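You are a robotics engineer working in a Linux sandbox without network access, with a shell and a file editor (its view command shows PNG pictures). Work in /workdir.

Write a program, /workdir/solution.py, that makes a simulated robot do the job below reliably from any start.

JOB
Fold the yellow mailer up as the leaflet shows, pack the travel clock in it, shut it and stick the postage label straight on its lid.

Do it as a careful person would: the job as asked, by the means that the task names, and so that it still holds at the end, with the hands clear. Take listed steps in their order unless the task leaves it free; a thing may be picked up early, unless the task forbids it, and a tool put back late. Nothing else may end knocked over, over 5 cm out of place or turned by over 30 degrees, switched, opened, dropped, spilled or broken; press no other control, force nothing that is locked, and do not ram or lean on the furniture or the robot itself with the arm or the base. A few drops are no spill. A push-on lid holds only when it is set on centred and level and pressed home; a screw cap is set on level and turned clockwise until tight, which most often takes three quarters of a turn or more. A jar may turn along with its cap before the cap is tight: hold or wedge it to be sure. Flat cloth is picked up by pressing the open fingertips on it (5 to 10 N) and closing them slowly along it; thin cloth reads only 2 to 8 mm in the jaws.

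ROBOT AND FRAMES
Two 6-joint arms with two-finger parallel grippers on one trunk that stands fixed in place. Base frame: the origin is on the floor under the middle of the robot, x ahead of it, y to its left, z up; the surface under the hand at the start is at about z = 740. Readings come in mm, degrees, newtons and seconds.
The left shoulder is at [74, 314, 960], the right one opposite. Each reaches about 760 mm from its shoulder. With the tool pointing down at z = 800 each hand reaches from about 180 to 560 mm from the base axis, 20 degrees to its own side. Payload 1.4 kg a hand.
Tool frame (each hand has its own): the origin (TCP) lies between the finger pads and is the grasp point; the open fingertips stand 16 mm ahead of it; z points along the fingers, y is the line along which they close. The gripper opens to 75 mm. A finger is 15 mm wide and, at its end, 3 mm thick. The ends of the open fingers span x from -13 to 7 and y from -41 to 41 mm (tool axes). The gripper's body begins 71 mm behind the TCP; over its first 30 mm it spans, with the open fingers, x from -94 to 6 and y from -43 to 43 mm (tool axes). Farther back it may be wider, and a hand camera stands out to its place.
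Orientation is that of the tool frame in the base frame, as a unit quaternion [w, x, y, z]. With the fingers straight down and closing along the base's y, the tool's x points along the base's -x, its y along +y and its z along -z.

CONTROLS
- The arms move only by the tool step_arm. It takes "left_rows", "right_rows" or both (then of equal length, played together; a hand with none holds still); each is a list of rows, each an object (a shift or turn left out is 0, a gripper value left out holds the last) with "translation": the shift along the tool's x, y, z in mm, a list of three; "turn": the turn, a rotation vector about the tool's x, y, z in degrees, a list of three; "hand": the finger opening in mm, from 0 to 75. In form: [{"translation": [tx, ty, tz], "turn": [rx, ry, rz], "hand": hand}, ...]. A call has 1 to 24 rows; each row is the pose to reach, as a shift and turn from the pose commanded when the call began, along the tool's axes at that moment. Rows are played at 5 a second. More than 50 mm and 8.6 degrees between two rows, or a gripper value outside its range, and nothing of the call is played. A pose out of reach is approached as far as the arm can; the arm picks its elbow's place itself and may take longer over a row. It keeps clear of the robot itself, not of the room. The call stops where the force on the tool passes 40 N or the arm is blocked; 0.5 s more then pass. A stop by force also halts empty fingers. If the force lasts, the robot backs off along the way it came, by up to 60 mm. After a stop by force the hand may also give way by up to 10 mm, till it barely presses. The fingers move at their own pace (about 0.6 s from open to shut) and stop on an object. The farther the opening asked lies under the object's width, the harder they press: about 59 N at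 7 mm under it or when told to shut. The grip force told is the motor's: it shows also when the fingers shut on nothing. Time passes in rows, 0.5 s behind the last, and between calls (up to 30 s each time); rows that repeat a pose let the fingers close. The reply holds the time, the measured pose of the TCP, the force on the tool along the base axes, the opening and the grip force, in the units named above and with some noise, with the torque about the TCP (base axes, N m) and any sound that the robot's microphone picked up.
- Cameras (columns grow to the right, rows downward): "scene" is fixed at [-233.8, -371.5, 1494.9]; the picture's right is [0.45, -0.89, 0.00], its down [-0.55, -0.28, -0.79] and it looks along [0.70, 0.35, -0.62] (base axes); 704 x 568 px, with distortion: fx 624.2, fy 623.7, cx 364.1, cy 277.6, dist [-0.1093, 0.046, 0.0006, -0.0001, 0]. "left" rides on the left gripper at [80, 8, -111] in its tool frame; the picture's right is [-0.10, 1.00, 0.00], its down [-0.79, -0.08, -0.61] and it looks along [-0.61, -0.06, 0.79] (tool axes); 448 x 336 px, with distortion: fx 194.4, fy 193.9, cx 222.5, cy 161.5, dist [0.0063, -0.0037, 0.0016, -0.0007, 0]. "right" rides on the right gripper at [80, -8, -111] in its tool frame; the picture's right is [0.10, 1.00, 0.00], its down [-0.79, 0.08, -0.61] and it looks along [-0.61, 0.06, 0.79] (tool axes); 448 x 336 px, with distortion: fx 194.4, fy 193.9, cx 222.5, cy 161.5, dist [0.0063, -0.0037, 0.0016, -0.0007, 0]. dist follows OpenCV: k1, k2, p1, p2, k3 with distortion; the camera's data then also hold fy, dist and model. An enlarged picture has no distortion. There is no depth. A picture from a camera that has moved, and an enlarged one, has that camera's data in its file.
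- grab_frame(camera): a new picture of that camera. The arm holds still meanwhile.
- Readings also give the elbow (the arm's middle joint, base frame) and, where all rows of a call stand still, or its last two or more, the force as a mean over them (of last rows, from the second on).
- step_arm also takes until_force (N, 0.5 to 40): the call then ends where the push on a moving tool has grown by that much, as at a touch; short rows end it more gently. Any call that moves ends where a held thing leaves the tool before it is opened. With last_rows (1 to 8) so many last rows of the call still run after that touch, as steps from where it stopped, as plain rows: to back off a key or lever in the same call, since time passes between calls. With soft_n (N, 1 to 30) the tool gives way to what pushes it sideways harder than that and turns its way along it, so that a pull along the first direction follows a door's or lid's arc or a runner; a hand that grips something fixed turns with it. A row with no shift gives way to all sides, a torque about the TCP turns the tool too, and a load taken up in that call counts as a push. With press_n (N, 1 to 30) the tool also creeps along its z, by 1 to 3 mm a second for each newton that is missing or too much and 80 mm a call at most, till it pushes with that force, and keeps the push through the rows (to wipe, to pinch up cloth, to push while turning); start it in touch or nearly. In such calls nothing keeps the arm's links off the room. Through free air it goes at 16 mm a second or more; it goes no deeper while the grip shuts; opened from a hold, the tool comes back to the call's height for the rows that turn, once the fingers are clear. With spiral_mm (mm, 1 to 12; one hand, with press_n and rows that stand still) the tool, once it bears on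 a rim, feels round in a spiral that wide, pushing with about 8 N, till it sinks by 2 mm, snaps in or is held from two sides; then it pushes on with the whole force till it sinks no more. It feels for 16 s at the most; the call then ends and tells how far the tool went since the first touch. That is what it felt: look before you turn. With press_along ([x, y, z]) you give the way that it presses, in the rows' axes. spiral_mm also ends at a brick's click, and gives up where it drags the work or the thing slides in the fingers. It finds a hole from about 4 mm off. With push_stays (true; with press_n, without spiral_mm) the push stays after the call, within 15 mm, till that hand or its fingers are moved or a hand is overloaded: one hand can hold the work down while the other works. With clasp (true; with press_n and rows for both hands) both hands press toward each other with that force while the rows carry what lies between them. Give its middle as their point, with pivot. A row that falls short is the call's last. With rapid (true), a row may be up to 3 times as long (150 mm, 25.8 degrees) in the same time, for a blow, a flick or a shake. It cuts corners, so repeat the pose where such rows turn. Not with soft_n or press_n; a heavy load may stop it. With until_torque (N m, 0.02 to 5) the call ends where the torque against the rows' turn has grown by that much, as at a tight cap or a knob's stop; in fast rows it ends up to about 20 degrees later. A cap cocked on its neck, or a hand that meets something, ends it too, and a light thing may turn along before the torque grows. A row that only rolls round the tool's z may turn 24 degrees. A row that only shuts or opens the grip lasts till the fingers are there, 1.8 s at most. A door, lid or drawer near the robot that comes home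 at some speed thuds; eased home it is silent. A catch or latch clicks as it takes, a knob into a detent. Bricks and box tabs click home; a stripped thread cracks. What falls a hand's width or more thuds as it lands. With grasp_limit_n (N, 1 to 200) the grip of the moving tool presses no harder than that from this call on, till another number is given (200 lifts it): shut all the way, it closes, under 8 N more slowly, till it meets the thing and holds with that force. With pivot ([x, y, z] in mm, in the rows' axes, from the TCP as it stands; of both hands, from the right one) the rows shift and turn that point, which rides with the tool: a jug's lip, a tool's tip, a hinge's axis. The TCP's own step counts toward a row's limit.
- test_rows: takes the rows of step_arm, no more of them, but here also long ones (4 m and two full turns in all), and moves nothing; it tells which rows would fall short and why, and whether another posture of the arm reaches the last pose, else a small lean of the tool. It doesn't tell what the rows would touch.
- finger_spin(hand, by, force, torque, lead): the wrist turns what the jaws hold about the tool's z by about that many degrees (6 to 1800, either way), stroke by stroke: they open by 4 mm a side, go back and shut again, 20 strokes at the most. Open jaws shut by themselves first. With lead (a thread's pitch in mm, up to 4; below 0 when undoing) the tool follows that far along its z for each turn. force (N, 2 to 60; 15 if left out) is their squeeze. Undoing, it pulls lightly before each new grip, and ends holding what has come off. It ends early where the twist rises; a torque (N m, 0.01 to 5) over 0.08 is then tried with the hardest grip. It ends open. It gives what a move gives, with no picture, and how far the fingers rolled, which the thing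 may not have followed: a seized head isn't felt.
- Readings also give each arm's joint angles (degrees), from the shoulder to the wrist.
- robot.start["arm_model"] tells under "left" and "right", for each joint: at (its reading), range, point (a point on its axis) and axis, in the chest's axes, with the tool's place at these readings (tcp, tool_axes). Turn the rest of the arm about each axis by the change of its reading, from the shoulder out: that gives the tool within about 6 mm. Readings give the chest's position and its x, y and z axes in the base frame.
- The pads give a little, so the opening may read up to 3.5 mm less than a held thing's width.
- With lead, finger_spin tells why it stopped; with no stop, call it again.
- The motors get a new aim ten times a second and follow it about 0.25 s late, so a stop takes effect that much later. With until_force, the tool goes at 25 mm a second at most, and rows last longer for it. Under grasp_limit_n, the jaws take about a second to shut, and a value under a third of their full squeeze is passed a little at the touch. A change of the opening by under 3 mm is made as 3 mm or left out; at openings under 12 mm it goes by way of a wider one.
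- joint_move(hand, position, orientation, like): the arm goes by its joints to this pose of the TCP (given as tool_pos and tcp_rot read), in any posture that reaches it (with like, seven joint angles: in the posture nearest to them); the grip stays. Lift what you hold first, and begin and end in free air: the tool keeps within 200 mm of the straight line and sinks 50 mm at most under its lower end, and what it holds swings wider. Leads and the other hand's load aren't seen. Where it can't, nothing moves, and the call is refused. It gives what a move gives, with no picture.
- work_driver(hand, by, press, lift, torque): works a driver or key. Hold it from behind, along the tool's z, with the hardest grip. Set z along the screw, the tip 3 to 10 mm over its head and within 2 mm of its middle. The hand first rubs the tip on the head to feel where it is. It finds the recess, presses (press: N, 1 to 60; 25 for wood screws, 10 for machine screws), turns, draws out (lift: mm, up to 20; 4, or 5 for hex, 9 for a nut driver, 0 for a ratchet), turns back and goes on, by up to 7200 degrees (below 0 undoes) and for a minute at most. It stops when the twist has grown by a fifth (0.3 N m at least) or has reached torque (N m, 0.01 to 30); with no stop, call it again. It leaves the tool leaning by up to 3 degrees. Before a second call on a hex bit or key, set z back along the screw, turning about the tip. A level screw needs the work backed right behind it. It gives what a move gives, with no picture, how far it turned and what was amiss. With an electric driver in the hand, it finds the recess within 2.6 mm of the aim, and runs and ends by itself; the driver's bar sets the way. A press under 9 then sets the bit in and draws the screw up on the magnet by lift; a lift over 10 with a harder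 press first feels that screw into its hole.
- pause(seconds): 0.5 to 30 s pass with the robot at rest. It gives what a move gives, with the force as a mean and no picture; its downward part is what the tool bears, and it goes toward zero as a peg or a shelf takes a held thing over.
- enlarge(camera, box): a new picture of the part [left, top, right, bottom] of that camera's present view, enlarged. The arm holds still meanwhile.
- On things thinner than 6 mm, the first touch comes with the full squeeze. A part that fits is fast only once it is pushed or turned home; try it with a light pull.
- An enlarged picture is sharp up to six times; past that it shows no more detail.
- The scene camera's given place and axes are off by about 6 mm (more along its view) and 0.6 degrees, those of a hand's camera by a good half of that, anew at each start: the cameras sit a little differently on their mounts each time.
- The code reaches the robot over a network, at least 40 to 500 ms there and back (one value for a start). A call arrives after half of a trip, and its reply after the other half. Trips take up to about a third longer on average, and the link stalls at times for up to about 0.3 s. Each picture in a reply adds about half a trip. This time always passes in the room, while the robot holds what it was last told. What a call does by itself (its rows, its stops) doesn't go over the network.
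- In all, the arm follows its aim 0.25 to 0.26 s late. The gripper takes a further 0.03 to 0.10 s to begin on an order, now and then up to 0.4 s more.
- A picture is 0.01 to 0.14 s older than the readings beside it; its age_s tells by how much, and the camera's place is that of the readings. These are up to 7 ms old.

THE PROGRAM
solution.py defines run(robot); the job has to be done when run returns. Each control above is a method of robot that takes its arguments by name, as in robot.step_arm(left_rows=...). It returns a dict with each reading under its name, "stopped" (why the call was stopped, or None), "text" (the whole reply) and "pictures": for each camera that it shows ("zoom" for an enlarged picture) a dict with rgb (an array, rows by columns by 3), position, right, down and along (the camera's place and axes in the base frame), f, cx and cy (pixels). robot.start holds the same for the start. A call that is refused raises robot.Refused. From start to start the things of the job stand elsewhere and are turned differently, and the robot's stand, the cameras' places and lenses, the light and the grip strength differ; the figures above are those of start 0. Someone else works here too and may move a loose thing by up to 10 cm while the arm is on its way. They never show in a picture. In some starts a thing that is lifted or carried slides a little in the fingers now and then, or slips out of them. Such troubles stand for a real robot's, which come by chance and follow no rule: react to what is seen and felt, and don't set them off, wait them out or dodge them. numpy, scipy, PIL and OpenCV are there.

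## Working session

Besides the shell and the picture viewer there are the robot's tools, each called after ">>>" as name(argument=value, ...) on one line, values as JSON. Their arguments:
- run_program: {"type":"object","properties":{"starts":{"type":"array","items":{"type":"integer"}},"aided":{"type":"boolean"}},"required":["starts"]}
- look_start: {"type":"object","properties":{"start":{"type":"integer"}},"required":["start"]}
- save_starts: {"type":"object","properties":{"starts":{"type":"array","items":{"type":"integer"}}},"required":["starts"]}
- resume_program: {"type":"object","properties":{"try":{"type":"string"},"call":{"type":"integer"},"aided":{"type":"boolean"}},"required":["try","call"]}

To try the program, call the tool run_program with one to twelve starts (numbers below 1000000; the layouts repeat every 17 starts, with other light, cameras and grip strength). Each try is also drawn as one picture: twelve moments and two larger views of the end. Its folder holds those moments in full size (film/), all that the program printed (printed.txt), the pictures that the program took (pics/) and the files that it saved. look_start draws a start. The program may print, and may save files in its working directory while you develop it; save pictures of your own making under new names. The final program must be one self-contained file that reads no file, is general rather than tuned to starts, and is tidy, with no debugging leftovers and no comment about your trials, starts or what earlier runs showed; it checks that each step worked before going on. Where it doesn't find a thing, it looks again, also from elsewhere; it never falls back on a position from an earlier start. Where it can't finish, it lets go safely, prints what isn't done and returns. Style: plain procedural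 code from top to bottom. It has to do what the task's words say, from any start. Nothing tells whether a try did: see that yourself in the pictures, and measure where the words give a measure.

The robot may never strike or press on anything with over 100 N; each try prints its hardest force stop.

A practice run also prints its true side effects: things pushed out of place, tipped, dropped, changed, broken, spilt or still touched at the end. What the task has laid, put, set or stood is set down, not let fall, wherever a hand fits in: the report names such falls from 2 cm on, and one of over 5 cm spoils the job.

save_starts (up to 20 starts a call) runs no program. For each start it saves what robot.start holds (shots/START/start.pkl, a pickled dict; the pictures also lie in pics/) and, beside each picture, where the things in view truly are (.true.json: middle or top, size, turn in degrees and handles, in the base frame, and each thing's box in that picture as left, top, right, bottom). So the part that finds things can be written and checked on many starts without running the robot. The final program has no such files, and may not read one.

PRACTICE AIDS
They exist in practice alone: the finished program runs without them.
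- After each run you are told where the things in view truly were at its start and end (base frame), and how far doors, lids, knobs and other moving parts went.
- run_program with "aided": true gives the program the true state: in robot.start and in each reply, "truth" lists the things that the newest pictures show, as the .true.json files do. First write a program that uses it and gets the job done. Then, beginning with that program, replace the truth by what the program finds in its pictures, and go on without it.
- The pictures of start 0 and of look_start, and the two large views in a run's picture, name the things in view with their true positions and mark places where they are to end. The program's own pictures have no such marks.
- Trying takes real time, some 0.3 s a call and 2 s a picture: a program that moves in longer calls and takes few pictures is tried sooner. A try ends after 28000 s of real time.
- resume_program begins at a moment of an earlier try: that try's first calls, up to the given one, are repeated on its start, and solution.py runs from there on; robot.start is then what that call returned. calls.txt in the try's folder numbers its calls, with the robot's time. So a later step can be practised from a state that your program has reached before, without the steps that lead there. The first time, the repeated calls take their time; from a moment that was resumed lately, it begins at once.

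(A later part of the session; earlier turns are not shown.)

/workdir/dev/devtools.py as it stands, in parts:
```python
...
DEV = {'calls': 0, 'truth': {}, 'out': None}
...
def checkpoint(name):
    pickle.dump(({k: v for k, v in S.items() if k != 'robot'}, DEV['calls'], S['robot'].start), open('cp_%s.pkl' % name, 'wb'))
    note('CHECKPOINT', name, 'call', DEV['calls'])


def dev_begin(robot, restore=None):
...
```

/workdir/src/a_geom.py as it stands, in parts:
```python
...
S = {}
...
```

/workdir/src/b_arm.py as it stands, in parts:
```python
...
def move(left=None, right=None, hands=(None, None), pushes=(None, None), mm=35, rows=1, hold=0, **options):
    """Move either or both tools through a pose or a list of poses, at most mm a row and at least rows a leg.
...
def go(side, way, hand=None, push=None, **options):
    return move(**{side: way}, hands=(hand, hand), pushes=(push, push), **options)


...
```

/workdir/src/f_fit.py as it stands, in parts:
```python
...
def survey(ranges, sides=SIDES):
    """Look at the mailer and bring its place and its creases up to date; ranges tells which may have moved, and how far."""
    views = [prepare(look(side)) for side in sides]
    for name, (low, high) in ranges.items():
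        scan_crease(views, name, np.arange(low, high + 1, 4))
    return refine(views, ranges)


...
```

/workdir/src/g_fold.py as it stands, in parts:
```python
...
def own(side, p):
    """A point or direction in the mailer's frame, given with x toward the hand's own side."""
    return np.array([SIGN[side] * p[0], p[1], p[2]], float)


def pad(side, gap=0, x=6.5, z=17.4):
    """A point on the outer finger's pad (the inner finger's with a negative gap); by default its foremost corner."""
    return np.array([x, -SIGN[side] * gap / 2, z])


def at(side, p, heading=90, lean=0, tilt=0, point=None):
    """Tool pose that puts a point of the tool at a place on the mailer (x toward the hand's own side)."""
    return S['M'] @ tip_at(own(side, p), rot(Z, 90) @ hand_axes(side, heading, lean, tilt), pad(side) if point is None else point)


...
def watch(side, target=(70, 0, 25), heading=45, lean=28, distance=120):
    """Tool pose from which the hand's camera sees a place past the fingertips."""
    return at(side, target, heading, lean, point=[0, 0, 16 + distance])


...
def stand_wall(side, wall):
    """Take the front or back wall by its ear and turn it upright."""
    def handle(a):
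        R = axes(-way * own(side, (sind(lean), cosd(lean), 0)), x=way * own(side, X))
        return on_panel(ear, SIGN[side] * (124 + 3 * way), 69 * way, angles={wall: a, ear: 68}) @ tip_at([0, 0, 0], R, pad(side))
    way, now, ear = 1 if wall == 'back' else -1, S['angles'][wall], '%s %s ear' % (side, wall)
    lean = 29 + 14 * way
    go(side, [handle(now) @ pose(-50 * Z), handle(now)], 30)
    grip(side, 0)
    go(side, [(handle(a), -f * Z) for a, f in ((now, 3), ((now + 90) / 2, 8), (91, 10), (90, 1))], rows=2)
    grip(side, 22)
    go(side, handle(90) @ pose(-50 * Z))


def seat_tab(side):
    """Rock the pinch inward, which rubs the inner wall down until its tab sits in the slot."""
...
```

```bash
cd /workdir && cat dev/devtools.py; cat show; cat dev/off.py
```

```text
import pickle, os, sys, time
np.set_printoptions(suppress=True, precision=2, linewidth=200)
DEV = {'calls': 0, 'truth': {}, 'out': None}
SHORT = {'front wall': 'F', 'back wall': 'B', 'lid': 'L', 'tuck flap': 'T'}
for _s in ('left', 'right'):
    for _n, _k in (('outer wall', 'o'), ('wall top', 't'), ('inner wall', 'i'), ('front ear', 'fe'), ('back ear', 'be'), ('lid wing', 'w')):
        SHORT[_s + ' ' + _n] = _s[0] + _k


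def note(*a):
    if DEV['out'] is None:
        DEV['out'] = open('notes.txt', 'a')
    print(*a, file=DEV['out'], flush=True)


class Spy:
    def __init__(self, robot):
        self.robot = robot; self.start = robot.start; self.Refused = robot.Refused
        self.take(robot.start)

    def take(self, r):
        DEV['truth'] = {t['name']: t for t in r.get('truth', [])}
        DEV.setdefault('things', {}).update({n: t for n, t in DEV['truth'].items() if n in ('travel clock', 'label feeder', 'postage label')})

    def __getattr__(self, name):
        def call(**kw):
            r = getattr(self.robot, name)(**kw)
            DEV['calls'] += 1
            self.take(r)
            return r
        return call


def truth_text():
    T = DEV['truth']
    if 'yellow mailer' not in T:
        return ''
    m = T['yellow mailer']
    head = 'M %g %g %g y%g t%g ' % (*m['centre'], m['yaw'], m['tilt'])
    head, DEV['head'] = head if head != DEV.get('head') else '', head
    last, out = DEV.setdefault('last', {}), []
    for n, k in SHORT.items():
        if 'yellow mailer ' + n in T and abs(T['yellow mailer ' + n]['now'] - last.get(k, 0)) > DEV.get('step', 1.5):
            last[k] = T['yellow mailer ' + n]['now']; out.append('%s=%d' % (k, round(last[k])))
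    return head + '| ' + ' '.join(out)


def truth_M():
    m = DEV['truth']['yellow mailer']
    return flat(m['centre'][0], m['centre'][1], m['yaw'])


def heard():
    r = S['reply']
    known = ('time', 'left_', 'right_', 'chest', 'left joints allow', 'right joints allow')
    extra = [l for l in r['text'].split('\n') if not l.startswith(known)]
    if 'M' in S:
        Mi = inv(S['M'])
        o = '#%d t%.0f ' % (DEV['calls'], r['time'])
        for side in SIDES:
            P = DEV.get('point', {}).get(side, TIP)
            p = apply(Mi @ tool(side), P)
            moved = np.linalg.norm(p - DEV.get(side, 0)) > 2 or np.abs(S['cmd'][side] - DEV.get(side + 'c', 0)).max() > .01 or abs(opening(side) - DEV.get(side + 'o', 0)) > .5
            if moved:
                DEV[side] = p; DEV[side + 'c'] = S['cmd'][side]; DEV[side + 'o'] = opening(side)
                o += '%s(%.0f %.0f %.0f) e(%.0f %.0f %.0f) f(%.0f %.0f %.0f) o%.1f ' % (side[0].upper(), *p, *(p - apply(Mi @ S['aim'][side], P)), *felt(side), opening(side))
        note(o.replace('-0 ','0 ').replace('-0)','0)'), truth_text(), warnings(), *extra)
    if DEV.get('strict') and (r['stopped'] and 'held thing' not in r['stopped'] or 'out of reach' in r['text']):
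        raise SystemExit('stopped')


def keep(view):
    d = {k: v for k, v in view.items()}
    d['rgb'] = cv2.imencode('.png', view['rgb'])[1]
    d['truth'] = DEV['truth']; d['M'] = S.get('M'); d['angles'] = dict(S.get('angles', {}))
    os.makedirs('views', exist_ok=True)
    pickle.dump(d, open('views/%04d_%s.pkl' % (DEV['calls'], view['name']), 'wb'))


def shot(centre=(0, 0, 30), size=170, hands=()):
    v = dict(S['scene0']); v['pose'] = camera_pose(v)
    c = apply(S['M'], centre); q = project(v, c); w = size * v['f'] / np.linalg.norm(c - v['pose'][:3, 3])
    look('scene', [max(0, q[0] - w), max(0, q[1] - .8 * w), min(704, q[0] + w), min(568, q[1] + .8 * w)])
    for h in hands:
        look(h)


def checkpoint(name):
    pickle.dump(({k: v for k, v in S.items() if k != 'robot'}, DEV['calls'], S['robot'].start), open('cp_%s.pkl' % name, 'wb'))
    note('CHECKPOINT', name, 'call', DEV['calls'])


def dev_begin(robot, restore=None):
    spy = Spy(robot)
    if restore:
        state, DEV['calls'], spy.start = pickle.load(open('/workdir/runs/%s/cp_%s.pkl' % restore, 'rb'))
        S.update(state); S['robot'] = spy
    else:
        begin(spy)
        S['scene0'] = robot.start['pictures']['scene']


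def zoom(side, p, size=40):
    v = dict(S['robot'].start['pictures'][side])
    v['pose'] = camera_pose(v) if side == 'scene' else tool(side) @ twist(S['cal'][side][12:18]) @ S['mount'][side]
    c = apply(S['M'], p); q = project(v, c); w = max(size * v['f'] / np.linalg.norm(c - v['pose'][:3, 3]), 20)
    H, W = v['rgb'].shape[:2]
    w = min(w, W / 2 - 1)
    q = np.clip(q, [w, .75 * w], [W - w, H - .75 * w])
    return look(side, [q[0] - w, q[1] - .75 * w, q[0] + w, q[1] + .75 * w])


TRUE = {'front': 'front wall', 'back': 'back wall', 'lid': 'lid', 'tuck': 'tuck flap'}
for _s in ('left', 'right'):
    for _n, _k in (('outer wall', 'outer'), ('wall top', 'top'), ('inner wall', 'inner'), ('front ear',) * 2, ('back ear',) * 2, ('lid wing', 'wing')):
        TRUE[_s + ' ' + _k] = _s + ' ' + _n


def fitted(share, shown, d, names):
    T = DEV['truth']
    note('  fit %.2f/%d d(%.1f %.1f %.1f)' % (share, shown, *d), ' '.join('%s=%.0f/%s' % (SHORT[TRUE[n]], S['angles'][n], '%.0f' % T['yellow mailer ' + TRUE[n]]['now'] if 'yellow mailer ' + TRUE[n] in T else '') for n in names))


def felt(side):
    q = joints(side)
    T, p, a = chain(side, q)
    goal = T @ inv(read_pose(side)) @ S['cmd'][side]
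    c = q.copy()
    for _ in range(5):
        U, p2, a2 = chain(side, c)
        c += np.linalg.lstsq(np.c_[np.radians(np.cross(a2, U[:3, 3] - p2)), a2].T, np.r_[goal[:3, 3] - U[:3, 3], rotvec(goal[:3, :3] @ U[:3, :3].T)], rcond=1e-3)[0]
    behind = c - q - S['lag'][side][1] * weight_torque(side, q) - S['lag'][side][2] - S['lag'][side][0] * S['way'][side]
    give = np.degrees(np.cross(a, apply(T, TIP) - p) / 1000 / STIFFNESS[:, None])
    return S['M'][:3, :3].T @ np.linalg.lstsq(give, behind, rcond=None)[0]


def cloud(gap):
    key = ('cloud', round(gap))
    if key not in DEV:
        out = []
        for part in hand_parts(gap):
            c = part.reshape(2, 2, 2, 3)
            n = [2 + int(np.linalg.norm(np.diff(c, axis=k), axis=3).max() / 9) for k in range(3)]
            w = [np.c_[1 - np.linspace(0, 1, k), np.linspace(0, 1, k)] for k in n]
            g = np.einsum('ia,jb,kc,abcd->ijkd', *w, c)
            m = np.ones(n, bool); m[1:-1, 1:-1, 1:-1] = False
            out.append(g[m])
        DEV[key] = np.concatenate(out)
    return DEV[key]


def warn(key, value):
    w = DEV.setdefault('warn', {})
    w[key] = min(w.get(key, 1e9), value)


def warnings():
    return ' '.join('!%s=%.0f' % kv for kv in DEV.pop('warn', {}).items())


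def planned(goals):
    from scipy.spatial import cKDTree
    P = {}
    for side in SIDES:
        T, gap = goals[side][:2] if side in goals else (S['aim'][side], None)
        gap = S['hand'][side] if gap is None else gap
        c = cloud(gap)
        U, p, a = true_chain(side, S['q'][side], S['cal'][side], weight_torque(side, S['q'][side]))
        push = goals[side][2] if side in goals else S['push'][side]
        Uc, pc, ac = chain(side, S['q'][side] + np.degrees(np.cross(a, apply(U, TIP) - p) @ push / 1000 / STIFFNESS))
        ball = np.array([unit(v) for v in np.random.RandomState(0).randn(40, 3)]) * 45
        pm, am = (pc, ac) if side in goals else chain(side, S['q'][side])[1:]
        ax = -SIGN[side] * am[4]; e = unit(np.cross(ax, [.3, .2, 1])); g = np.cross(ax, e)
        motor = [pm[4] + h * ax + k * (cosd(t) * e + sind(t) * g) for h in (-30, 5, 38) for t in range(0, 360, 20) for k in (38, 19)]
        P[side] = np.concatenate([apply(T, c), motor] + [ball + x for x in (p[3], (p[3] + p[4]) / 2, (2 * p[3] + p[2]) / 3)])
        if side in goals:
            short = np.linalg.norm(untwist(inv(U) @ T))
            if short > 2:
                warn(side[0] + 'short', -short)
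            low = P[side][:len(c)][c[:, 2] < -30, 2].min() - TABLE
            if low < 10:
                warn(side[0] + 'table', low)
            C = apply(Uc, c)
            x = np.r_[C[C[:, 2] < 845, 0], 999].min()
            if x < 160:
                warn(side[0] + 'slab', x)
            if 'DRY' in globals():
                from scipy.spatial import ConvexHull
                if ('hull', round(gap)) not in DEV:
                    DEV['hull', round(gap)] = [ConvexHull(part).equations for part in hand_parts(gap)]
                for name, U in panel_poses(S['angles']).items():
                    if ('grid', name) not in DEV:
                        r, k = np.nonzero(PANEL_MAP[::3, ::3] == NAMES.index(name))
                        DEV['grid', name] = np.c_[k * 3 - 250, r * 3 - 250, np.full(len(r), 1.5)]
                    g = apply(inv(T) @ S['M'] @ U, DEV['grid', name])
                    depth = min((g @ e[:, :3].T + e[:, 3]).max(1).min() for e in DEV['hull', round(gap)])
                    if depth < 1.5:
                        warn(side[0] + ':' + (SHORT[TRUE[name]] if name in TRUE else name), depth)
            for name, t in DEV.get('things', {}).items():
                d = np.linalg.norm(np.maximum(np.abs(apply(inv(flat(*t['centre'][:2], t['yaw'], t['centre'][2])), P[side])) - np.array(t['size']) / 2, 0), axis=1).min()
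                if d < 10:
                    warn(side[0] + name.split()[1], d)
    d = cKDTree(P['left']).query(P['right'], distance_upper_bound=30)[0].min()
    if d < 14:
        warn('hands', d)


def okay(side, T, gap=0, floor=8):
    c = hand_parts(gap).reshape(-1, 3)
    return apply(T, c[c[:, 2] < -30])[:, 2].min() > TABLE + floor and wrist_points(side, T, gap) is not None


def span(values, test):
    good = [v for v in values if test(v)]
    return '%d..%d' % (good[0], good[-1]) if good else '-'




def dry(**a):
    if 'DRY' in globals():
        S['angles'].update({n: a[SHORT[TRUE[n]]] for n in TRUE if SHORT[TRUE[n]] in a})
#!/usr/bin/env python3
import sys; sys.path.insert(0,'/workdir/dev')
from off import *
a=sys.argv[1:]+[None]*5
V=views(a[0],'*'+(a[1] or '').replace('all',''))
if a[2]: 
    lo,hi=map(int,a[2].split('-')); V=[v for v in V if lo<=v['n']<=hi]
cols=int(a[3] or 3); w=int(a[4] or 448)
ims=[]
for v in V:
    im=cv2.resize(v['rgb'],(w,w*3//4),interpolation=cv2.INTER_AREA if v['rgb'].shape[1]>w else cv2.INTER_CUBIC)
    if v['name']!='scene': im=im[::-1,::-1].copy()
    cv2.putText(im,'%d %s'%(v['n'],v['name']),(3,14),0,.5,(255,0,0),1); ims.append(im)
save(montage(ims,cols,w,w*3//4))
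import glob,pickle,types,os,sys,time
for _f in sorted(glob.glob('/workdir/src/[a-y]_*.py')): exec(compile(open(_f).read(),_f,'exec'))
from PIL import Image
np.set_printoptions(suppress=True,precision=2,linewidth=200)
note=print
def keep(v): pass
def heard(): pass
def save(a,name='m'): Image.fromarray(np.ascontiguousarray(a)).save('/workdir/pics/'+name+'.png')
def start(s):
    st=pickle.load(open('/workdir/shots/%d/start.pkl'%(s%17),'rb')); begin(types.SimpleNamespace(start=st)); return st
def loadview(f):
    v=pickle.load(open(f,'rb')); v['rgb']=cv2.imdecode(v['rgb'],1); v['n']=int(os.path.basename(f)[:4]); return v
def rundir(r):
    if r in ('-',None): return sorted(glob.glob('/workdir/runs/*'))[-1]
    a=str(r).split('_'); return sorted(glob.glob('/workdir/runs/%03d_*%s'%(int(a[0]),'start'+a[1] if len(a)>1 else '')) or glob.glob('/workdir/runs/%03d_*start%s_*'%(int(a[0]),a[1])))[0]
def views(r,pat='*'): return [loadview(f) for f in sorted(glob.glob(rundir(r)+'/views/'+pat+'.pkl'))]
def montage(ims,cols=3,w=448,h=350):
    ims=[cv2.resize(i,(w,h),interpolation=cv2.INTER_AREA if i.shape[1]>w else cv2.INTER_CUBIC) for i in ims]
    while len(ims)%cols: ims.append(ims[0]*0)
    return np.vstack([np.hstack(ims[i:i+cols]) for i in range(0,len(ims),cols)])
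def fitted(share,shown,d,names): print('fit %.2f/%d'%(share,shown),d,{n:round(S['angles'][n]) for n in names})
def overlay(v,M=None,angles=None,k=2):
    M=S['M'] if M is None else M; angles=S['angles'] if angles is None else angles
    if 'tint' not in v: prepare(v)
    im=cv2.resize(v['rgb'],None,fx=k,fy=k,interpolation=cv2.INTER_CUBIC)
    c,f,q,n,o=shown_edges(v,M,angles)
    for p,b in zip(q,o): cv2.circle(im,tuple(np.int32((p+.5)*k)),1,(255,0,0) if b else (0,0,255),-1)
    cs=cv2.findContours(v['hands'],cv2.RETR_LIST,cv2.CHAIN_APPROX_SIMPLE)[0]
    cv2.polylines(im,[c*k for c in cs],True,(0,200,0),1)
    return im if v['name']=='scene' else im[::-1,::-1].copy()
TRUE = {'front': 'front wall', 'back': 'back wall', 'lid': 'lid', 'tuck': 'tuck flap'}
for _s in ('left', 'right'):
    for _n, _k in (('outer wall', 'outer'), ('wall top', 'top'), ('inner wall', 'inner'), ('front ear',) * 2, ('back ear',) * 2, ('lid wing', 'wing')):
        TRUE[_s + ' ' + _k] = _s + ' ' + _n
def tr(v): return {n:v['truth']['yellow mailer '+t]['now'] for n,t in TRUE.items() if 'yellow mailer '+t in v['truth']}
def sh(n): return ''.join(w[0] for w in n.split()) if ' ' in n else n[0].upper()
```

```bash
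cd /workdir && sed -i 's/lean = 29 + 14 \* way/lean = 33 + 10 * way/' src/g_fold.py && ./dry && ./mk
```

```text
run:9 stand_wall:250 !lslab=153
run:9 stand_wall:251 grip:198 !l:lfe=-3
run:9 stand_wall:252 !lslab=155 !l:lfe=-3
run:9 stand_wall:251 grip:198 !l:lbe=1
run:9 stand_wall:252 !l:lbe=-2
run:9 stand_wall:253 grip:198 !l:lfe=1
run:9 stand_wall:254 !l:lfe=1
run:11 pinch_side_wall:239 !r:ri=-4 !r:ro=-2 !r:rt=-3 !r:rfe=-1 !r:rbe=1
run:11 pinch_side_wall:240 grip:198 !r:ro=-2 !r:rt=-3 !r:ri=-4 !r:rfe=-1 !r:rbe=1
run:12 stand_wall:251 grip:198 !l:lfe=-3
run:12 stand_wall:252 !l:lfe=-3 !l:lw=1
run:12 stand_wall:250 !l:lw=-1
run:12 stand_wall:251 grip:198 !l:lbe=1 !l:lw=-1
run:12 stand_wall:252 !l:lbe=-0 !l:lw=-1
run:12 stand_wall:253 grip:198 !l:lfe=1
run:12 stand_wall:254 !l:lfe=1
run:17 seat_tab:260 !r:ro=-4 !r:rt=-4 !r:ri=-3 !r:rfe=-3 !r:rbe=-2 !r:rw=1 !r:L=1
seated
run:17 seat_tab:262 !r:L=1 !r:rw=1
run:17 seat_tab:264 !r:T=1
seconds 48.6
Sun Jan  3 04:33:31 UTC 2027
```

```bash
cd /workdir && sed -i 's/lean = 33 + 10 \* way/lean = 32 + 11 * way/' src/g_fold.py && ./dry | grep -E "slab|lw" ; ./mk
```

```text
run:9 stand_wall:252 !l:lfe=-3 !lslab=157
run:12 stand_wall:252 !l:lfe=-3 !l:lw=1
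run:12 stand_wall:253 grip:198 !l:lw=0
run:12 stand_wall:250 !l:lw=-1
run:12 stand_wall:251 grip:198 !l:lbe=1 !l:lw=-1
run:12 stand_wall:252 !l:lbe=-0 !l:lw=-1
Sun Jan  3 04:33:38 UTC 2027
```

>>> resume_program(try="053_start8", call=174, aided=true)

```text
start 8: the program crashed; ended at 314 s after 1 calls; force stops 0; side effects: lp mailer right inner is still touched; picture: runs/055_start8/film.png
truly, at the start (base frame, mm): yellow mailer middle [394.0, 2.0, 741.0], turned -104.0 degrees; travel clock middle [454.0, 381.0, 752.0], turned -168.0 degrees; yellow mailer inside top [398.0, 1.0, 743.0], turned -104.0 degrees; postage label middle [493.0, -245.0, 815.0], turned -107.0 degrees; yellow mailer right inner wall middle [353.0, -159.0, 741.0], turned to 0.0 degrees (shut 90.0, open 0.0); yellow mailer right wall top middle [360.0, -134.0, 741.0], turned to 0.0 degrees (shut 90.0, open 0.0); yellow mailer right front ear middle [296.0, -84.0, 741.0], turned to -0.0 degrees (shut 90.0, open 0.0); yellow mailer right outer wall middle [367.0, -107.0, 741.0], turned to -0.0 degrees (shut 90.0, open 0.0); yellow mailer right back ear middle [440.0, -120.0, 741.0], turned to 0.0 degrees (shut 90.0, open 0.0); yellow mailer front wall middle [321.0, 20.0, 741.0], turned to 0.0 degrees (shut 90.0, open 0.0); yellow mailer back wall middle [467.0, -17.0, 741.0], turned to -0.0 degrees (shut 90.0, open 0.0); yellow mailer right lid wing middle [517.0, -126.0, 741.0], turned to 0.0 degrees (shut 90.0, open 0.0); label feeder middle [532.0, -257.0, 777.0], turned -107.0 degrees; yellow mailer lid middle [539.0, -35.0, 741.0], turned to -0.0 degrees (shut 90.0, open 0.0); yellow mailer left front ear middle [348.0, 124.0, 741.0], turned to -0.0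 degrees (shut 90.0, open 0.0); yellow mailer left outer wall middle [422.0, 111.0, 741.0], turned to -0.0 degrees (shut 90.0, open 0.0)
truly, at the end (base frame, mm): yellow mailer middle [358.0, 56.0, 741.0], turned -91.0 degrees; travel clock middle [454.0, 381.0, 752.0], turned -168.0 degrees; yellow mailer inside top [362.0, 56.0, 743.0], turned -91.0 degrees; postage label middle [493.0, -245.0, 815.0], turned -107.0 degrees; yellow mailer right inner wall middle [356.0, -8.0, 782.0], turned to 70.4 degrees (shut 90.0, open 0.0); yellow mailer right wall top middle [356.0, -30.0, 792.0], turned to 52.4 degrees (shut 90.0, open 0.0); yellow mailer right outer wall middle [356.0, -32.0, 766.0], turned to 88.7 degrees (shut 90.0, open 0.0); yellow mailer right front ear middle [319.0, -27.0, 769.0], turned to 91.0 degrees (shut 90.0, open 0.0); yellow mailer left front ear middle [323.0, 148.0, 769.0], turned to 74.2 degrees (shut 90.0, open 0.0); yellow mailer left outer wall middle [360.0, 169.0, 742.0], turned to 0.0 degrees (shut 90.0, open 0.0); yellow mailer right lid wing middle [436.0, -39.0, 836.0], turned to 1.4 degrees (shut 90.0, open 0.0); yellow mailer front wall middle [300.0, 58.0, 764.0], turned to 74.4 degrees (shut 90.0, open 0.0); yellow mailer back wall middle [418.0, 55.0, 764.0], turned to 69.5 degrees (shut 90.0, open 0.0); yellow mailer left back ear middle [399.0, 146.0, 770.0], turned to 75.1 degrees (shut 90.0, open 0.0); yellow mailer left wall top middle [361.0, 196.0, 742.0], turned to -0.1 degrees (shut 90.0, open 0.0); yellow mailer left inner wall middle [361.0, 223.0, 742.0], turned to 0.1 degrees (shut 90.0, open 0.0)
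truly, parts that move: yellow mailer right inner wall turns from 90 (shut) to 0 (open) degrees: 0 at the start, 0 to 70.4 on the way, 70.4 at the end; yellow mailer right wall top turns from 90 (shut) to 0 (open) degrees: 0 at the start, 0 to 52.4 on the way, 52.4 at the end; yellow mailer right front ear turns from 90 (shut) to 0 (open) degrees: -0 at the start, -0 to 92.1 on the way, 91 at the end; yellow mailer right outer wall turns from 90 (shut) to 0 (open) degrees: -0 at the start, -0 to 90.3 on the way, 88.7 at the end; yellow mailer right back ear turns from 90 (shut) to 0 (open) degrees: 0 at the start, 0 to 94 on the way, 92.9 at the end; yellow mailer front wall turns from 90 (shut) to 0 (open) degrees: 0 at the start, 0 to 74.4 on the way, 74.4 at the end; yellow mailer back wall turns from 90 (shut) to 0 (open) degrees: -0 at the start, -0 to 69.9 on the way, 69.5 at the end; yellow mailer right lid wing turns from 90 (shut) to 0 (open) degrees: 0 at the start, 0 to 1.4 on the way, 1.4 at the end
stopped
```

```bash
cd /workdir && ./nt
```

```text
runs/055_start8
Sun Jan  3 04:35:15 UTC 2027
#175 t314 L(-96 -48 61) e(3 -25 34) f(4 34 -60) o30.2 R(72 1 32) e(-4 3 4) f(1 0 -1) o40.0  M 358 56 741 y-91 t0 | F=74 B=70 lfe=74 lbe=75 ro=89 rt=52 ri=70 rfe=91 rbe=93  left hand out of reach, appr
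stopped
```

```bash
cd /workdir && cat runs/055_start8/notes.txt; ls runs | tail -8; grep -n "lean = " runs/05[0-4]_start8/*.py 2>/dev/null; ls runs/051_start8; cat runs/051_start8/notes.txt | cut -c1-220
```

```text
#175 t314 L(-96 -48 61) e(3 -25 34) f(4 34 -60) o30.2 R(72 1 32) e(-4 3 4) f(1 0 -1) o40.0  M 358 56 741 y-91 t0 | F=74 B=70 lfe=74 lbe=75 ro=89 rt=52 ri=70 rfe=91 rbe=93  left hand out of reach, approached as far as the arm can: row 9 (row 9: the arm would meet the robot's body; short by 20.0 mm and 0.0 degrees)
048_start8
049_start8
050_start8
051_start8
052_start8
053_start8
054_start8
055_start8
runs/051_start8/solution.py:1070:    lean = 31 + 12 * way
runs/052_start8/solution.py:1070:    lean = 31 + 12 * way
runs/053_start8/solution.py:1071:    lean = 31 + 12 * way
runs/054_start8/solution.py:1071:    lean = 31 + 12 * way
calls.txt
cp_pinch.pkl
cp_stood.pkl
film
film.png
notes.txt
pics
printed.txt
solution.py
views
#175 t322 L(-44 -11 56) e(1 1 1) f(0 0 -1) o29.6 R(73 2 31) e(-3 2 3) f(0 0 -2) o39.7  M 356 57 741 y-92 t0 | F=77 B=76 L=7 lfe=74 lbe=75 lw=5 ro=86 rt=67 ri=58 rfe=88 rbe=88 
#176 t326 L(-97 -26 25) e(-1 -3 -1) f(0 0 -1) o29.6  |  
#177 t327 L(-97 -26 25) e(-2 -3 -1) f(0 0 0) o2.0  M 357 56 742 y-92 t0 | lfe=71 
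#178 t329 L(-97 -21 18) e(-2 -3 -1) f(0 0 -7) o2.0  M 357 56 741 y-92 t0 | F=91 
#179 t330 L(-98 -20 18) e(-2 -1 -1) f(0 1 -1) o2.0  M 357 56 742 y-92 t0 |  
#180 t331 L(-96 -16 18) e(0 2 -1) f(0 0 0) o29.9  M 357 56 741 y-92 t0 |  
#181 t332 L(-95 -14 39) e(1 4 0) f(0 0 1) o29.9  |  
#182 t334 L(-99 15 27) e(-1 -1 -1) f(0 0 0) o29.9  M 356 56 741 y-92 t0 |  
#183 t335 L(-99 14 25) e(-1 -2 -2) f(0 0 2) o2.0  | lbe=73 
#184 t337 L(-99 6 15) e(-1 -5 -4) f(0 1 -6) o2.0  | rt=69 
#185 t338 R(81 2 25) e(-1 2 5) f(-2 1 -3) o15.1  M 356 58 741 y-92 t0 | ro=89 rt=79 ri=89 
#186 t340 R(81 2 25) e(-1 2 5) f(-2 1 -3) o13.0  | rt=74 ri=97 rfe=91 
#187 t342 R(81 2 25) e(-1 2 5) f(-2 1 -3) o11.9  | ro=90 rt=71 ri=101 rbe=90 
CHECKPOINT pinch call 187
#188 t343 L(-102 8 17) e(-4 -3 -2) f(0 0 0) o2.0 R(81 2 25) e(-1 2 5) f(-2 1 -3) o9.0  M 356 61 742 y-92 t0 | ri=110 rfe=90 
#189 t344 L(-101 7 17) e(-3 -3 -2) f(1 1 -1) o29.9  M 356 62 744 y-92 t1 | lfe=74 lw=3 
#190 t345 L(-99 11 40) e(-1 1 1) f(1 2 -2) o29.9  |  
#191 t347 L(-96 -22 23) e(0 0 -1) f(0 -1 1) o29.9  M 356 63 744 y-92 t2 |  
#192 t348 L(-101 -25 21) e(-5 -3 -3) f(1 0 2) o2.0  M 356 61 744 y-91 t1 | lfe=72 ri=109 
#193 t350 L(-101 -25 12) e(-5 -7 -7) f(0 -1 -2) o2.0  M 355 61 742 y-91 t0 |  
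CHECKPOINT stood call 193
#194 t351 R(81 0 23) e(-1 0 3) f(-1 1 -12) o9.0  |  !rslab=160
#195 t352 R(82 3 25) e(-1 3 5) f(-1 1 -3) o9.0  |  
#196 t353  |  
#197 t354 R(81 0 23) e(-1 0 3) f(-1 1 -12) o9.0  |  !rslab=160
#198 t355 R(82 3 26) e(0 3 5) f(-2 1 -4) o9.0  |  
#200 t356 R(82 3 25) e(-1 3 5) f(-1 1 -3) o11.0  M 354 60 742 y-90 t0 | rt=66 
#201 t357 R(78 4 26) e(-4 4 5) f(-1 0 -2) o20.0  M 354 60 742 y-90 t1 | B=83 ro=88 rt=63 ri=95 
#202 t359 R(78 4 25) e(-5 4 5) f(0 0 -2) o30.2  | rt=60 ri=90 
```

```bash
cd /workdir && sed -i 's/lean = 32 + 11 \* way/lean = 31 + 12 * way/; s/go(side, \[handle(now) @ pose(-50 \* Z), handle(now)\], 30)/go(side, [handle(90) @ pose(-50 * Z), handle(now)], 30)/' src/g_fold.py && ./dry | grep -E "slab|lw" ; ./mk
```

```text
run:12 stand_wall:252 !l:lfe=-3 !l:lw=-2
run:12 stand_wall:253 grip:198 !l:lw=-1
run:12 stand_wall:250 !l:lw=-1
run:12 stand_wall:251 grip:198 !l:lbe=1 !l:lw=-1
run:12 stand_wall:252 !l:lbe=-0 !l:lw=-1
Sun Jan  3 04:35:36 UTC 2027
```

>>> resume_program(try="053_start8", call=174, aided=true)

```text
start 8: the program ran to its end; ended at 360 s after 33 calls; force stops 0; side effects: none; picture: runs/056_start8/film.png
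truly, at the start (base frame, mm): yellow mailer middle [394.0, 2.0, 741.0], turned -104.0 degrees; travel clock middle [454.0, 381.0, 752.0], turned -168.0 degrees; yellow mailer inside top [398.0, 1.0, 743.0], turned -104.0 degrees; postage label middle [493.0, -245.0, 815.0], turned -107.0 degrees; yellow mailer right inner wall middle [353.0, -159.0, 741.0], turned to 0.0 degrees (shut 90.0, open 0.0); yellow mailer right wall top middle [360.0, -134.0, 741.0], turned to 0.0 degrees (shut 90.0, open 0.0); yellow mailer right front ear middle [296.0, -84.0, 741.0], turned to -0.0 degrees (shut 90.0, open 0.0); yellow mailer right outer wall middle [367.0, -107.0, 741.0], turned to -0.0 degrees (shut 90.0, open 0.0); yellow mailer right back ear middle [440.0, -120.0, 741.0], turned to 0.0 degrees (shut 90.0, open 0.0); yellow mailer front wall middle [321.0, 20.0, 741.0], turned to 0.0 degrees (shut 90.0, open 0.0); yellow mailer back wall middle [467.0, -17.0, 741.0], turned to -0.0 degrees (shut 90.0, open 0.0); yellow mailer right lid wing middle [517.0, -126.0, 741.0], turned to 0.0 degrees (shut 90.0, open 0.0); label feeder middle [532.0, -257.0, 777.0], turned -107.0 degrees; yellow mailer lid middle [539.0, -35.0, 741.0], turned to -0.0 degrees (shut 90.0, open 0.0); yellow mailer left front ear middle [348.0, 124.0, 741.0], turned to -0.0 degrees (shut 90.0, open 0.0); yellow mailer left outer wall middle [422.0, 111.0, 741.0], turned to -0.0 degrees (shut 90.0, open 0.0)
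truly, at the end (base frame, mm): yellow mailer middle [351.0, 52.0, 741.0], turned -89.0 degrees; travel clock middle [454.0, 381.0, 752.0], turned -168.0 degrees; yellow mailer inside top [355.0, 52.0, 743.0], turned -89.0 degrees; postage label middle [493.0, -245.0, 815.0], turned -107.0 degrees; yellow mailer right inner wall middle [353.0, -46.0, 794.0], turned to 70.7 degrees (shut 90.0, open 0.0); yellow mailer right wall top middle [353.0, -67.0, 782.0], turned to 36.5 degrees (shut 90.0, open 0.0); yellow mailer right lid wing middle [415.0, -41.0, 840.0], turned to 1.4 degrees (shut 90.0, open 0.0); yellow mailer left lid wing middle [414.0, 147.0, 840.0], turned to -3.5 degrees (shut 90.0, open 0.0); yellow mailer right front ear middle [319.0, -38.0, 767.0], turned to 78.6 degrees (shut 90.0, open 0.0); yellow mailer left front ear middle [315.0, 144.0, 767.0], turned to 68.6 degrees (shut 90.0, open 0.0); yellow mailer right outer wall middle [353.0, -52.0, 760.0], turned to 50.5 degrees (shut 90.0, open 0.0); yellow mailer right back ear middle [386.0, -37.0, 767.0], turned to 78.9 degrees (shut 90.0, open 0.0); yellow mailer left back ear middle [385.0, 145.0, 767.0], turned to 68.1 degrees (shut 90.0, open 0.0); yellow mailer left outer wall middle [349.0, 164.0, 742.0], turned to 0.9 degrees (shut 90.0, open 0.0); yellow mailer left wall top middle [349.0, 192.0, 742.0], turned to 0.3 degrees (shut 90.0, open 0.0); yellow mailer tuck flap middle [419.0, 53.0, 909.0], turned to 0.0 degrees (shut 90.0, open 0.0)
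truly, parts that move: yellow mailer right inner wall turns from 90 (shut) to 0 (open) degrees: 0 at the start, 0 to 120.1 on the way, 70.7 at the end; yellow mailer right wall top turns from 90 (shut) to 0 (open) degrees: 0 at the start, 0 to 73.3 on the way, 36.5 at the end; yellow mailer right front ear turns from 90 (shut) to 0 (open) degrees: -0 at the start, -0 to 91.5 on the way, 78.6 at the end; yellow mailer right outer wall turns from 90 (shut) to 0 (open) degrees: -0 at the start, -0 to 90.6 on the way, 50.5 at the end; yellow mailer right back ear turns from 90 (shut) to 0 (open) degrees: 0 at the start, 0 to 90 on the way, 78.9 at the end; yellow mailer front wall turns from 90 (shut) to 0 (open) degrees: 0 at the start, 0 to 90 on the way, 82.9 at the end; yellow mailer back wall turns from 90 (shut) to 0 (open) degrees: -0 at the start, -0 to 87.8 on the way, 82.9 at the end; yellow mailer right lid wing turns from 90 (shut) to 0 (open) degrees: 0 at the start, 0 to 1.4 on the way, 1.4 at the end
```

```bash
cd /workdir && ./nt
```

```text
runs/056_start8
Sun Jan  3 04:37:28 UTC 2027
#175 t314 L(-99 -24 26) e(0 0 -1) f(0 -1 2) o30.2 R(72 1 32) e(-3 3 4) f(1 0 -2) o40.0  M 358 56 741 y-91 t0 | F=74 B=70 lfe=74 lbe=75 ro=89 rt=52 ri=71 rfe=91 
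#176 t316 L(-99 -25 25) e(0 -1 -2) f(0 -1 2) o2.0  M 358 55 742 y-91 t0 | lfe=68 
#177 t318 L(-99 -20 16) e(0 -2 -3) f(0 0 1) o2.0  M 358 55 741 y-91 t0 | F=90 
#178 t319 L(-99 -20 16) e(-1 -2 -3) f(0 0 1) o22.0  | F=82 rfe=89 
#179 t320 L(-92 -31 67) e(0 2 1) f(0 0 -1) o22.0  | lw=5 
#180 t323 L(-100 21 31) e(1 2 1) f(0 0 0) o29.9  |  
#181 t324 L(-100 22 31) e(1 2 1) f(0 0 0) o2.0  M 358 54 742 y-91 t0 | lbe=68 
#182 t326 L(-100 12 20) e(1 0 1) f(0 2 -4) o2.0 R(74 1 31) e(-1 3 3) f(1 0 -2) o40.3  M 357 54 742 y-91 t0 | B=87 ro=87 
#183 t327 L(-101 11 20) e(-1 -1 1) f(1 3 -4) o22.0  M 357 54 741 y-91 t0 | B=83 
#184 t328 L(-114 -21 54) e(-1 -2 -1) f(0 0 0) o22.0  |  
#185 t332 R(79 1 18) e(-5 1 1) f(0 0 -2) o8.1  M 356 65 744 y-91 t2 | ro=90 rt=59 ri=120 
#186 t333  |  
#187 t335 L(-100 -23 22) e(-2 -2 -1) f(0 0 1) o29.9  M 356 65 744 y-90 t2 | B=82 
#188 t336 L(-105 -26 21) e(-6 -5 -3) f(1 0 1) o2.0 R(81 1 18) e(-3 1 1) f(0 0 -2) o8.4  M 357 62 744 y-90 t1 |  
#189 t338 L(-104 -22 17) e(-5 -4 -2) f(1 0 0) o2.3  M 358 61 744 y-91 t1 | F=87 
#190 t340 L(-103 -22 17) e(-5 -4 -2) f(1 0 0) o22.3  M 358 61 743 y-91 t1 |  
#191 t341 L(-93 -32 69) e(-1 1 3) f(0 0 -2) o22.3  |  
#192 t343 L(-99 18 26) e(2 3 2) f(0 0 0) o30.2  | lw=-2 
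#193 t344 L(-102 19 25) e(-1 4 1) f(1 0 0) o2.0 R(84 2 19) e(0 2 2) f(-1 0 -3) o8.4  M 358 59 743 y-91 t1 |  
#194 t346 L(-102 15 20) e(-1 2 1) f(0 0 -1) o2.0  M 357 59 742 y-90 t0 | B=88 lw=-4 
#195 t348 L(-102 12 18) e(-2 0 -1) f(0 0 0) o22.0  M 356 59 742 y-90 t0 |  
#196 t349 L(-115 -21 54) e(-2 -2 -2) f(0 1 0) o22.0  |  
#197 t350 L(-162 -30 129) e(1 0 2) f(0 1 -1) o22.0  | L=5 
#198 t352 L(-162 -30 128) e(1 0 2) f(0 1 -1) o75.1  |  
  fit 0.86/226 d(-1.8 -2.7 0.8) F=90/87 B=86/88 L=7/5 lfe=72/69 lbe=76/ lw=8/-4 ro=90/90 rt=70/60 ri=110/119 rfe=90/90 rbe=90/90 rw=2/1
CHECKPOINT stood call 199
#200 t355 L(-161 -25 128) e(1 0 2) f(0 1 -1) o75.1 R(83 0 18) e(-2 0 -2) f(4 0 -7) o12.5  M 358 64 742 y-91 t1 | rt=73 ri=107 rbe=90 
seated
#202 t356 R(85 -1 17) e(0 -1 -3) f(0 0 1) o29.6  M 354 56 742 y-90 t1 | F=84 B=84 ro=89 rt=58 ri=105 
#204 t358 R(86 -4 75) e(0 1 0) f(0 0 1) o50.2  M 351 43 773 y-89 t10 | ro=71 rt=36 ri=84 rfe=86 
#205 t360 L(-114 -43 128) e(-1 1 1) f(0 1 -1) o75.1 R(113 -43 128) e(0 0 1) f(0 0 -1) o75.1  M 351 52 741 y-89 t0 | ro=50 ri=71 rfe=79 
  fit 0.74/345 d(7.2 -4.5 1.0) F=90/ B=82/ L=4/ lfe=72/69 lbe=75/68 lw=8/-4 ro=90/50 rt=80/36 ri=100/71 rfe=90/79 rbe=90/79 rw=2/1
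CHECKPOINT right call 207
```

```bash
cd /workdir && sed -n '/^def run/,$p' runs/052_start8/solution.py; cut -c1-200 runs/052_start8/notes.txt; sed -n '/^def seat_tab/,/^import/p;/^def run/,$p' runs/054_start8/solution.py;  cut -c1-200 runs/054_start8/notes.txt | tail -22
```

```text
def run(robot):
    dev_begin(robot,('051_start8','stood'))
    DEV['strict']=1
    DEV['point']={'right':pad('right',0),'left':pad('left',0)}
    off()
    go('left',at('left',(45,0,75),85,42),75)
    look('left'); zoom('left',(80,0,8),25)
    grip('right',0,grasp_limit_n=200)
    zoom('left',(80,0,8),25)
    grip('right',0,grasp_limit_n=10)
    go('right',at('right',(84,-6,16),0,24,0),rows=5)
    zoom('left',(80,0,8),25)
    grip('right',0,grasp_limit_n=20)
    press(12,22)
    grip('right',13); grip('right',20); grip('right',30)
    zoom('left',(80,0,8),25)
#194 t351 L(-102 -22 14) e(-6 -4 -5) f(1 0 3) o2.0 R(81 2 25) e(-1 2 5) f(-2 1 -3) o9.0  M 355 61 743 y-91 t1 | F=92 lfe=72 lbe=73 ro=90 rt=70 ri=110 rfe=90 rbe=90 
#195 t352 L(-99 -21 15) e(-4 -3 -4) f(0 0 3) o30.2  M 356 62 743 y-92 t1 |  
#196 t353 L(-96 -16 49) e(-1 2 0) f(0 0 0) o29.9 R(78 2 26) e(-5 2 5) f(-2 1 -3) o9.0  M 356 65 745 y-92 t2 | lw=-5 
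#197 t357 L(-64 10 73) e(-19 10 -2) f(5 0 -3) o75.1 R(84 6 25) e(2 6 4) f(-2 0 -1) o10.4  M 367 60 756 y-96 t9 | rt=76 ri=105 !hands=14
#200 t358  M 368 60 755 y-96 t9 |  
#202 t360 L(-61 8 74) e(-16 8 -1) f(4 0 -4) o75.1 R(85 6 25) e(3 6 4) f(-2 0 -2) o11.0  M 367 59 757 y-96 t10 |  
#203 t362 R(89 5 26) e(5 11 10) f(-2 0 -5) o12.5  M 363 57 760 y-93 t10 |  
#205 t363  M 363 56 760 y-93 t11 |  
#206 t364 R(89 3 23) e(5 9 7) f(-1 0 -15) o12.5  M 363 57 758 y-93 t10 | B=82 
#207 t366 L(-49 3 76) e(-4 3 1) f(2 0 -2) o75.1 R(91 -10 1) e(7 -4 -15) f(1 -2 -14) o9.0  M 359 52 741 y-93 t0 | F=88 L=2 
#209 t367 R(88 -6 8) e(4 0 -8) f(0 -1 5) o9.0  M 359 54 744 y-92 t1 |  
#210 t368 R(87 -6 12) e(3 0 -4) f(0 -1 2) o12.2  M 359 54 742 y-92 t0 | rt=74 
#211 t370 R(87 -6 12) e(3 0 -4) f(0 -1 2) o20.0  M 359 54 741 y-92 t0 |  
#212 t371 R(88 -6 12) e(4 0 -4) f(0 0 2) o29.9  |  
def seat_tab(side):
    """Rock the pinch inward, which rubs the inner wall down until its tab sits in the slot."""
    T = at(side, (85, 0, 22), 0, 34, -13)
    go(side, [(S['aim'][side], -6 * Z), (T, -9 * Z)], rows=4, grasp_limit_n=30)
    note('seated'); look(OTHER[side])
    go(side, T, 34, rows=3, grasp_limit_n=200)
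    go(side, at(side, (88, -5, 75), 0, 34))
import pickle, os, sys, time
def run(robot):
    dev_begin(robot,('045_start8','roll'))
    DEV['strict']=1; DEV['step']=.7
    DEV['point']={'right':pad('right',0),'left':pad('left',0)}
    side='right'
    go(side, [rolling(side, 89, a, 32, np.interp(a, [135, 170], [10, 0]), 0, g, 1) for a, g in ((150, 30), (162, 23), (172, 16))], mm=4, rows=2)
    T=S['aim'][side]
    go(side,T,0,rows=4)
    for i in range(2):
        grip(side,22,4); grip(side,0,4)
    def rock(a): return S['M']@about([88.2,0,1.5],Y,a)@inv(S['M'])@T
    for i in range(4):
        go(side,(rock(9),2*X),rows=4); go(side,(rock(-1),-2*X),rows=4)
    go(side,T)
    grip(side,14); grip(side,24)
    look(side)
#175 t322 L(-48 -17 0) e(-3 -5 -3) f(0 0 -19) o29.6 R(81 3 28) e(-1 3 7) f(-2 2 -4) o17.1  M 356 57 741 y-92 t0 | F=78 B=77 lfe=74 lbe=75 ro=89 rt=55 ri=106 rfe=90 rbe=90 rw=1 
#176 t324 R(85 3 28) e(3 3 7) f(-2 2 -4) o8.4  | B=78 ro=91 ri=123 
#177 t326 R(81 4 26) e(-1 4 5) f(-1 0 -2) o20.0  | F=78 ro=90 rt=50 ri=108 
#178 t328 R(85 4 25) e(3 4 4) f(-1 0 -2) o8.4  M 357 57 741 y-92 t0 | B=79 ro=91 rt=55 ri=123 
#179 t330 R(80 4 25) e(-2 4 4) f(-1 0 -2) o22.0  | ro=89 rt=48 ri=109 
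#180 t332 R(85 4 24) e(3 4 3) f(-1 0 -2) o8.1  | F=79 B=79 ro=91 rt=56 ri=123 
#181 t333 R(86 5 24) e(1 5 3) f(1 -1 -1) o10.7  M 356 57 741 y-92 t0 | rt=53 ri=122 
#182 t334 R(84 3 24) e(2 3 4) f(-2 0 -1) o8.1  | rt=58 ri=121 
#183 t336 R(86 5 25) e(1 5 3) f(0 -1 -2) o10.7  | rt=54 
#184 t337 R(84 3 24) e(2 3 3) f(-2 0 -1) o8.1  | rt=59 
#185 t338 R(86 5 25) e(1 5 3) f(0 0 -2) o10.4  | rt=54 
#186 t340 R(84 3 24) e(3 3 4) f(-3 0 -2) o8.4  | rt=60 ri=120 
#187 t341 R(86 4 25) e(1 4 3) f(0 0 -2) o10.7  M 356 57 742 y-92 t0 | rt=54 ri=121 
#188 t343 R(84 3 25) e(2 3 4) f(-2 0 -2) o8.1  | F=80 B=80 rt=60 ri=120 
#189 t343 R(85 3 25) e(3 3 4) f(-1 0 -2) o8.1  M 356 57 741 y-92 t0 |  
#190 t344 R(84 4 25) e(2 4 4) f(0 0 -2) o11.9  | rt=54 ri=119 
#191 t345 R(81 5 26) e(-2 5 5) f(0 0 -2) o24.1  | ro=88 rt=51 ri=102 rfe=89 rbe=89 
```

```bash
cd /workdir && python3 - <<'E'
import re
s=open('src/g_fold.py').read()
i=s.index('def seat_tab')
s=s[:i]+'''def seat_tab(side):
    """Rock the pinch inward: the inner fingertip rubs the inner wall down until its tab sits in the slot."""
    def stance(a, gap=None):
        return at(side, (80, -3, 17 - a / 6), 0, 34, -a, pad(side, -(gap or 9 + .55 * a)))
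    go(side, (S['aim'][side], -6 * Z), rows=3, grasp_limit_n=20)
    for a in (8, 15, 22):
        go(side, (stance(a), own(side, (2, 0, -9))), rows=4)
    go(side, (stance(22), own(side, (0, 0, -3))), 24, rows=3)
    go(side, stance(22, 32), 40, rows=2, grasp_limit_n=200)
    go(side, [at(side, (84, -5, 40), 0, 34, -5), at(side, (86, -5, 75), 0, 34)], 50)
'''
open('src/g_fold.py','w').write(s)
E
cat > dev/x.py <<'E'
def both(r={}):
    move(watch('left'),watch('right'),hands=(75,75))
    survey(r)
def setside(s,o,t,i): S['angles'].update({s+' outer':o,s+' top':t,s+' inner':i,s+' front ear':90,s+' back ear':90})
def run(robot):
    dev_begin(robot,('056_start8','stood'))
    DEV['strict']=1
    DEV['point']={'right':pad('right',0),'left':pad('left',0)}
    seat_tab('right'); setside('right',90,85,95)
    both()
    checkpoint('right')
E
./dry; ./mk
```

```text
run:9 seat_tab:261 !r:ro=-2 !r:rt=-2 !r:ri=-3 !r:rfe=-1 !r:rbe=-1
run:9 seat_tab:263 !r:ro=-4 !r:rt=-4 !r:ri=-4 !r:rfe=-1 !r:rbe=-1
run:9 seat_tab:263 !r:ro=-2 !r:rt=-4 !r:ri=-3 !r:rfe=-2 !r:rbe=1
run:9 seat_tab:263 !r:ro=-2 !r:rt=-3 !r:ri=-4 !r:rfe=-3 !r:rbe=1
seconds 12.6
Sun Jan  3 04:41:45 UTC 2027
```

>>> resume_program(try="056_start8", call=199, aided=true)

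```text
start 8: the program ran to its end; ended at 364 s after 10 calls; force stops 0; side effects: none; picture: runs/057_start8/film.png
truly, at the start (base frame, mm): yellow mailer middle [394.0, 2.0, 741.0], turned -104.0 degrees; travel clock middle [454.0, 381.0, 752.0], turned -168.0 degrees; yellow mailer inside top [398.0, 1.0, 743.0], turned -104.0 degrees; postage label middle [493.0, -245.0, 815.0], turned -107.0 degrees; yellow mailer right inner wall middle [353.0, -159.0, 741.0], turned to 0.0 degrees (shut 90.0, open 0.0); yellow mailer right wall top middle [360.0, -134.0, 741.0], turned to 0.0 degrees (shut 90.0, open 0.0); yellow mailer right front ear middle [296.0, -84.0, 741.0], turned to -0.0 degrees (shut 90.0, open 0.0); yellow mailer right outer wall middle [367.0, -107.0, 741.0], turned to -0.0 degrees (shut 90.0, open 0.0); yellow mailer right back ear middle [440.0, -120.0, 741.0], turned to 0.0 degrees (shut 90.0, open 0.0); yellow mailer front wall middle [321.0, 20.0, 741.0], turned to 0.0 degrees (shut 90.0, open 0.0); yellow mailer back wall middle [467.0, -17.0, 741.0], turned to -0.0 degrees (shut 90.0, open 0.0); yellow mailer right lid wing middle [517.0, -126.0, 741.0], turned to 0.0 degrees (shut 90.0, open 0.0); label feeder middle [532.0, -257.0, 777.0], turned -107.0 degrees; yellow mailer lid middle [539.0, -35.0, 741.0], turned to -0.0 degrees (shut 90.0, open 0.0); yellow mailer left front ear middle [348.0, 124.0, 741.0], turned to -0.0 degrees (shut 90.0, open 0.0); yellow mailer left outer wall middle [422.0, 111.0, 741.0], turned to -0.0 degrees (shut 90.0, open 0.0)
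truly, at the end (base frame, mm): yellow mailer middle [354.0, 60.0, 741.0], turned -91.0 degrees; travel clock middle [454.0, 381.0, 752.0], turned -168.0 degrees; yellow mailer inside top [358.0, 60.0, 743.0], turned -91.0 degrees; postage label middle [493.0, -245.0, 815.0], turned -107.0 degrees; yellow mailer right lid wing middle [403.0, -35.0, 841.0], turned to 1.4 degrees (shut 90.0, open 0.0); yellow mailer right wall top middle [353.0, -26.0, 790.0], turned to 76.6 degrees (shut 90.0, open 0.0); yellow mailer left lid wing middle [407.0, 153.0, 841.0], turned to -3.5 degrees (shut 90.0, open 0.0); yellow mailer left front ear middle [324.0, 153.0, 765.0], turned to 68.6 degrees (shut 90.0, open 0.0); yellow mailer right inner wall middle [353.0, -22.0, 768.0], turned to 102.3 degrees (shut 90.0, open 0.0); yellow mailer right outer wall middle [353.0, -29.0, 766.0], turned to 89.6 degrees (shut 90.0, open 0.0); yellow mailer left back ear middle [387.0, 152.0, 765.0], turned to 68.1 degrees (shut 90.0, open 0.0); yellow mailer tuck flap middle [402.0, 59.0, 910.0], turned to 0.0 degrees (shut 90.0, open 0.0); yellow mailer left outer wall middle [356.0, 172.0, 742.0], turned to 0.3 degrees (shut 90.0, open 0.0); yellow mailer left wall top middle [356.0, 200.0, 742.0], turned to -0.1 degrees (shut 90.0, open 0.0); yellow mailer lid middle [405.0, 59.0, 839.0], turned to 4.3 degrees (shut 90.0, open 0.0); yellow mailer left inner wall middle [357.0, 226.0, 742.0], turned to 0.1 degrees (shut 90.0, open 0.0)
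truly, parts that move: yellow mailer right inner wall turns from 90 (shut) to 0 (open) degrees: 0 at the start, 0 to 120.1 on the way, 102.3 at the end; yellow mailer right wall top turns from 90 (shut) to 0 (open) degrees: 0 at the start, 0 to 80.3 on the way, 76.6 at the end; yellow mailer right front ear turns from 90 (shut) to 0 (open) degrees: -0 at the start, -0 to 91.5 on the way, 89.4 at the end; yellow mailer right outer wall turns from 90 (shut) to 0 (open) degrees: -0 at the start, -0 to 90.5 on the way, 89.6 at the end; yellow mailer right back ear turns from 90 (shut) to 0 (open) degrees: 0 at the start, 0 to 90 on the way, 89.4 at the end; yellow mailer front wall turns from 90 (shut) to 0 (open) degrees: 0 at the start, 0 to 90 on the way, 88.2 at the end; yellow mailer back wall turns from 90 (shut) to 0 (open) degrees: -0 at the start, -0 to 88.2 on the way, 88.2 at the end; yellow mailer right lid wing turns from 90 (shut) to 0 (open) degrees: 0 at the start, 0 to 1.4 on the way, 1.4 at the end
```

```bash
cd /workdir && ./nt
```

```text
runs/057_start8
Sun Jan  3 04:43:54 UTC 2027
#200 t353 L(-161 -25 128) e(1 0 2) f(0 1 -1) o75.1 R(85 2 17) e(0 0 0) f(0 0 -6) o8.7  M 356 59 742 y-90 t0 | F=87 B=88 L=5 lfe=69 lw=-4 ro=90 rt=60 ri=119 rfe=90 rbe=90 
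#201 t355 R(87 -1 17) e(0 2 0) f(2 0 -8) o10.7  M 357 59 741 y-90 t0 | rt=66 ri=114 
#202 t356 R(88 -1 17) e(0 2 0) f(2 0 -8) o14.8  | rt=79 ri=101  heard: click
#203 t358 R(88 -1 17) e(-2 2 -1) f(2 0 -8) o18.8  M 356 60 741 y-91 t0 |  
#204 t359 R(91 -5 11) e(1 -2 -6) f(0 -1 -1) o24.1  M 354 59 741 y-91 t0 |  
#205 t360 R(97 -2 19) e(2 1 0) f(0 -1 0) o40.3  M 354 60 741 y-91 t0 | rt=77 
#206 t361 R(89 -6 74) e(3 -1 -1) f(0 0 0) o50.2  |  
#207 t363 L(-115 -44 128) e(-1 0 1) f(0 0 -1) o75.1 R(114 -43 127) e(0 1 1) f(0 0 0) o75.1  | lbe=68 
  fit 0.92/337 d(-1.1 -1.0 -0.6) F=90/ B=86/ L=7/4 lfe=72/69 lbe=76/68 lw=8/-4 ro=91/90 rt=85/77 ri=95/102 rfe=90/ rbe=90/ rw=2/1
CHECKPOINT right call 209
```

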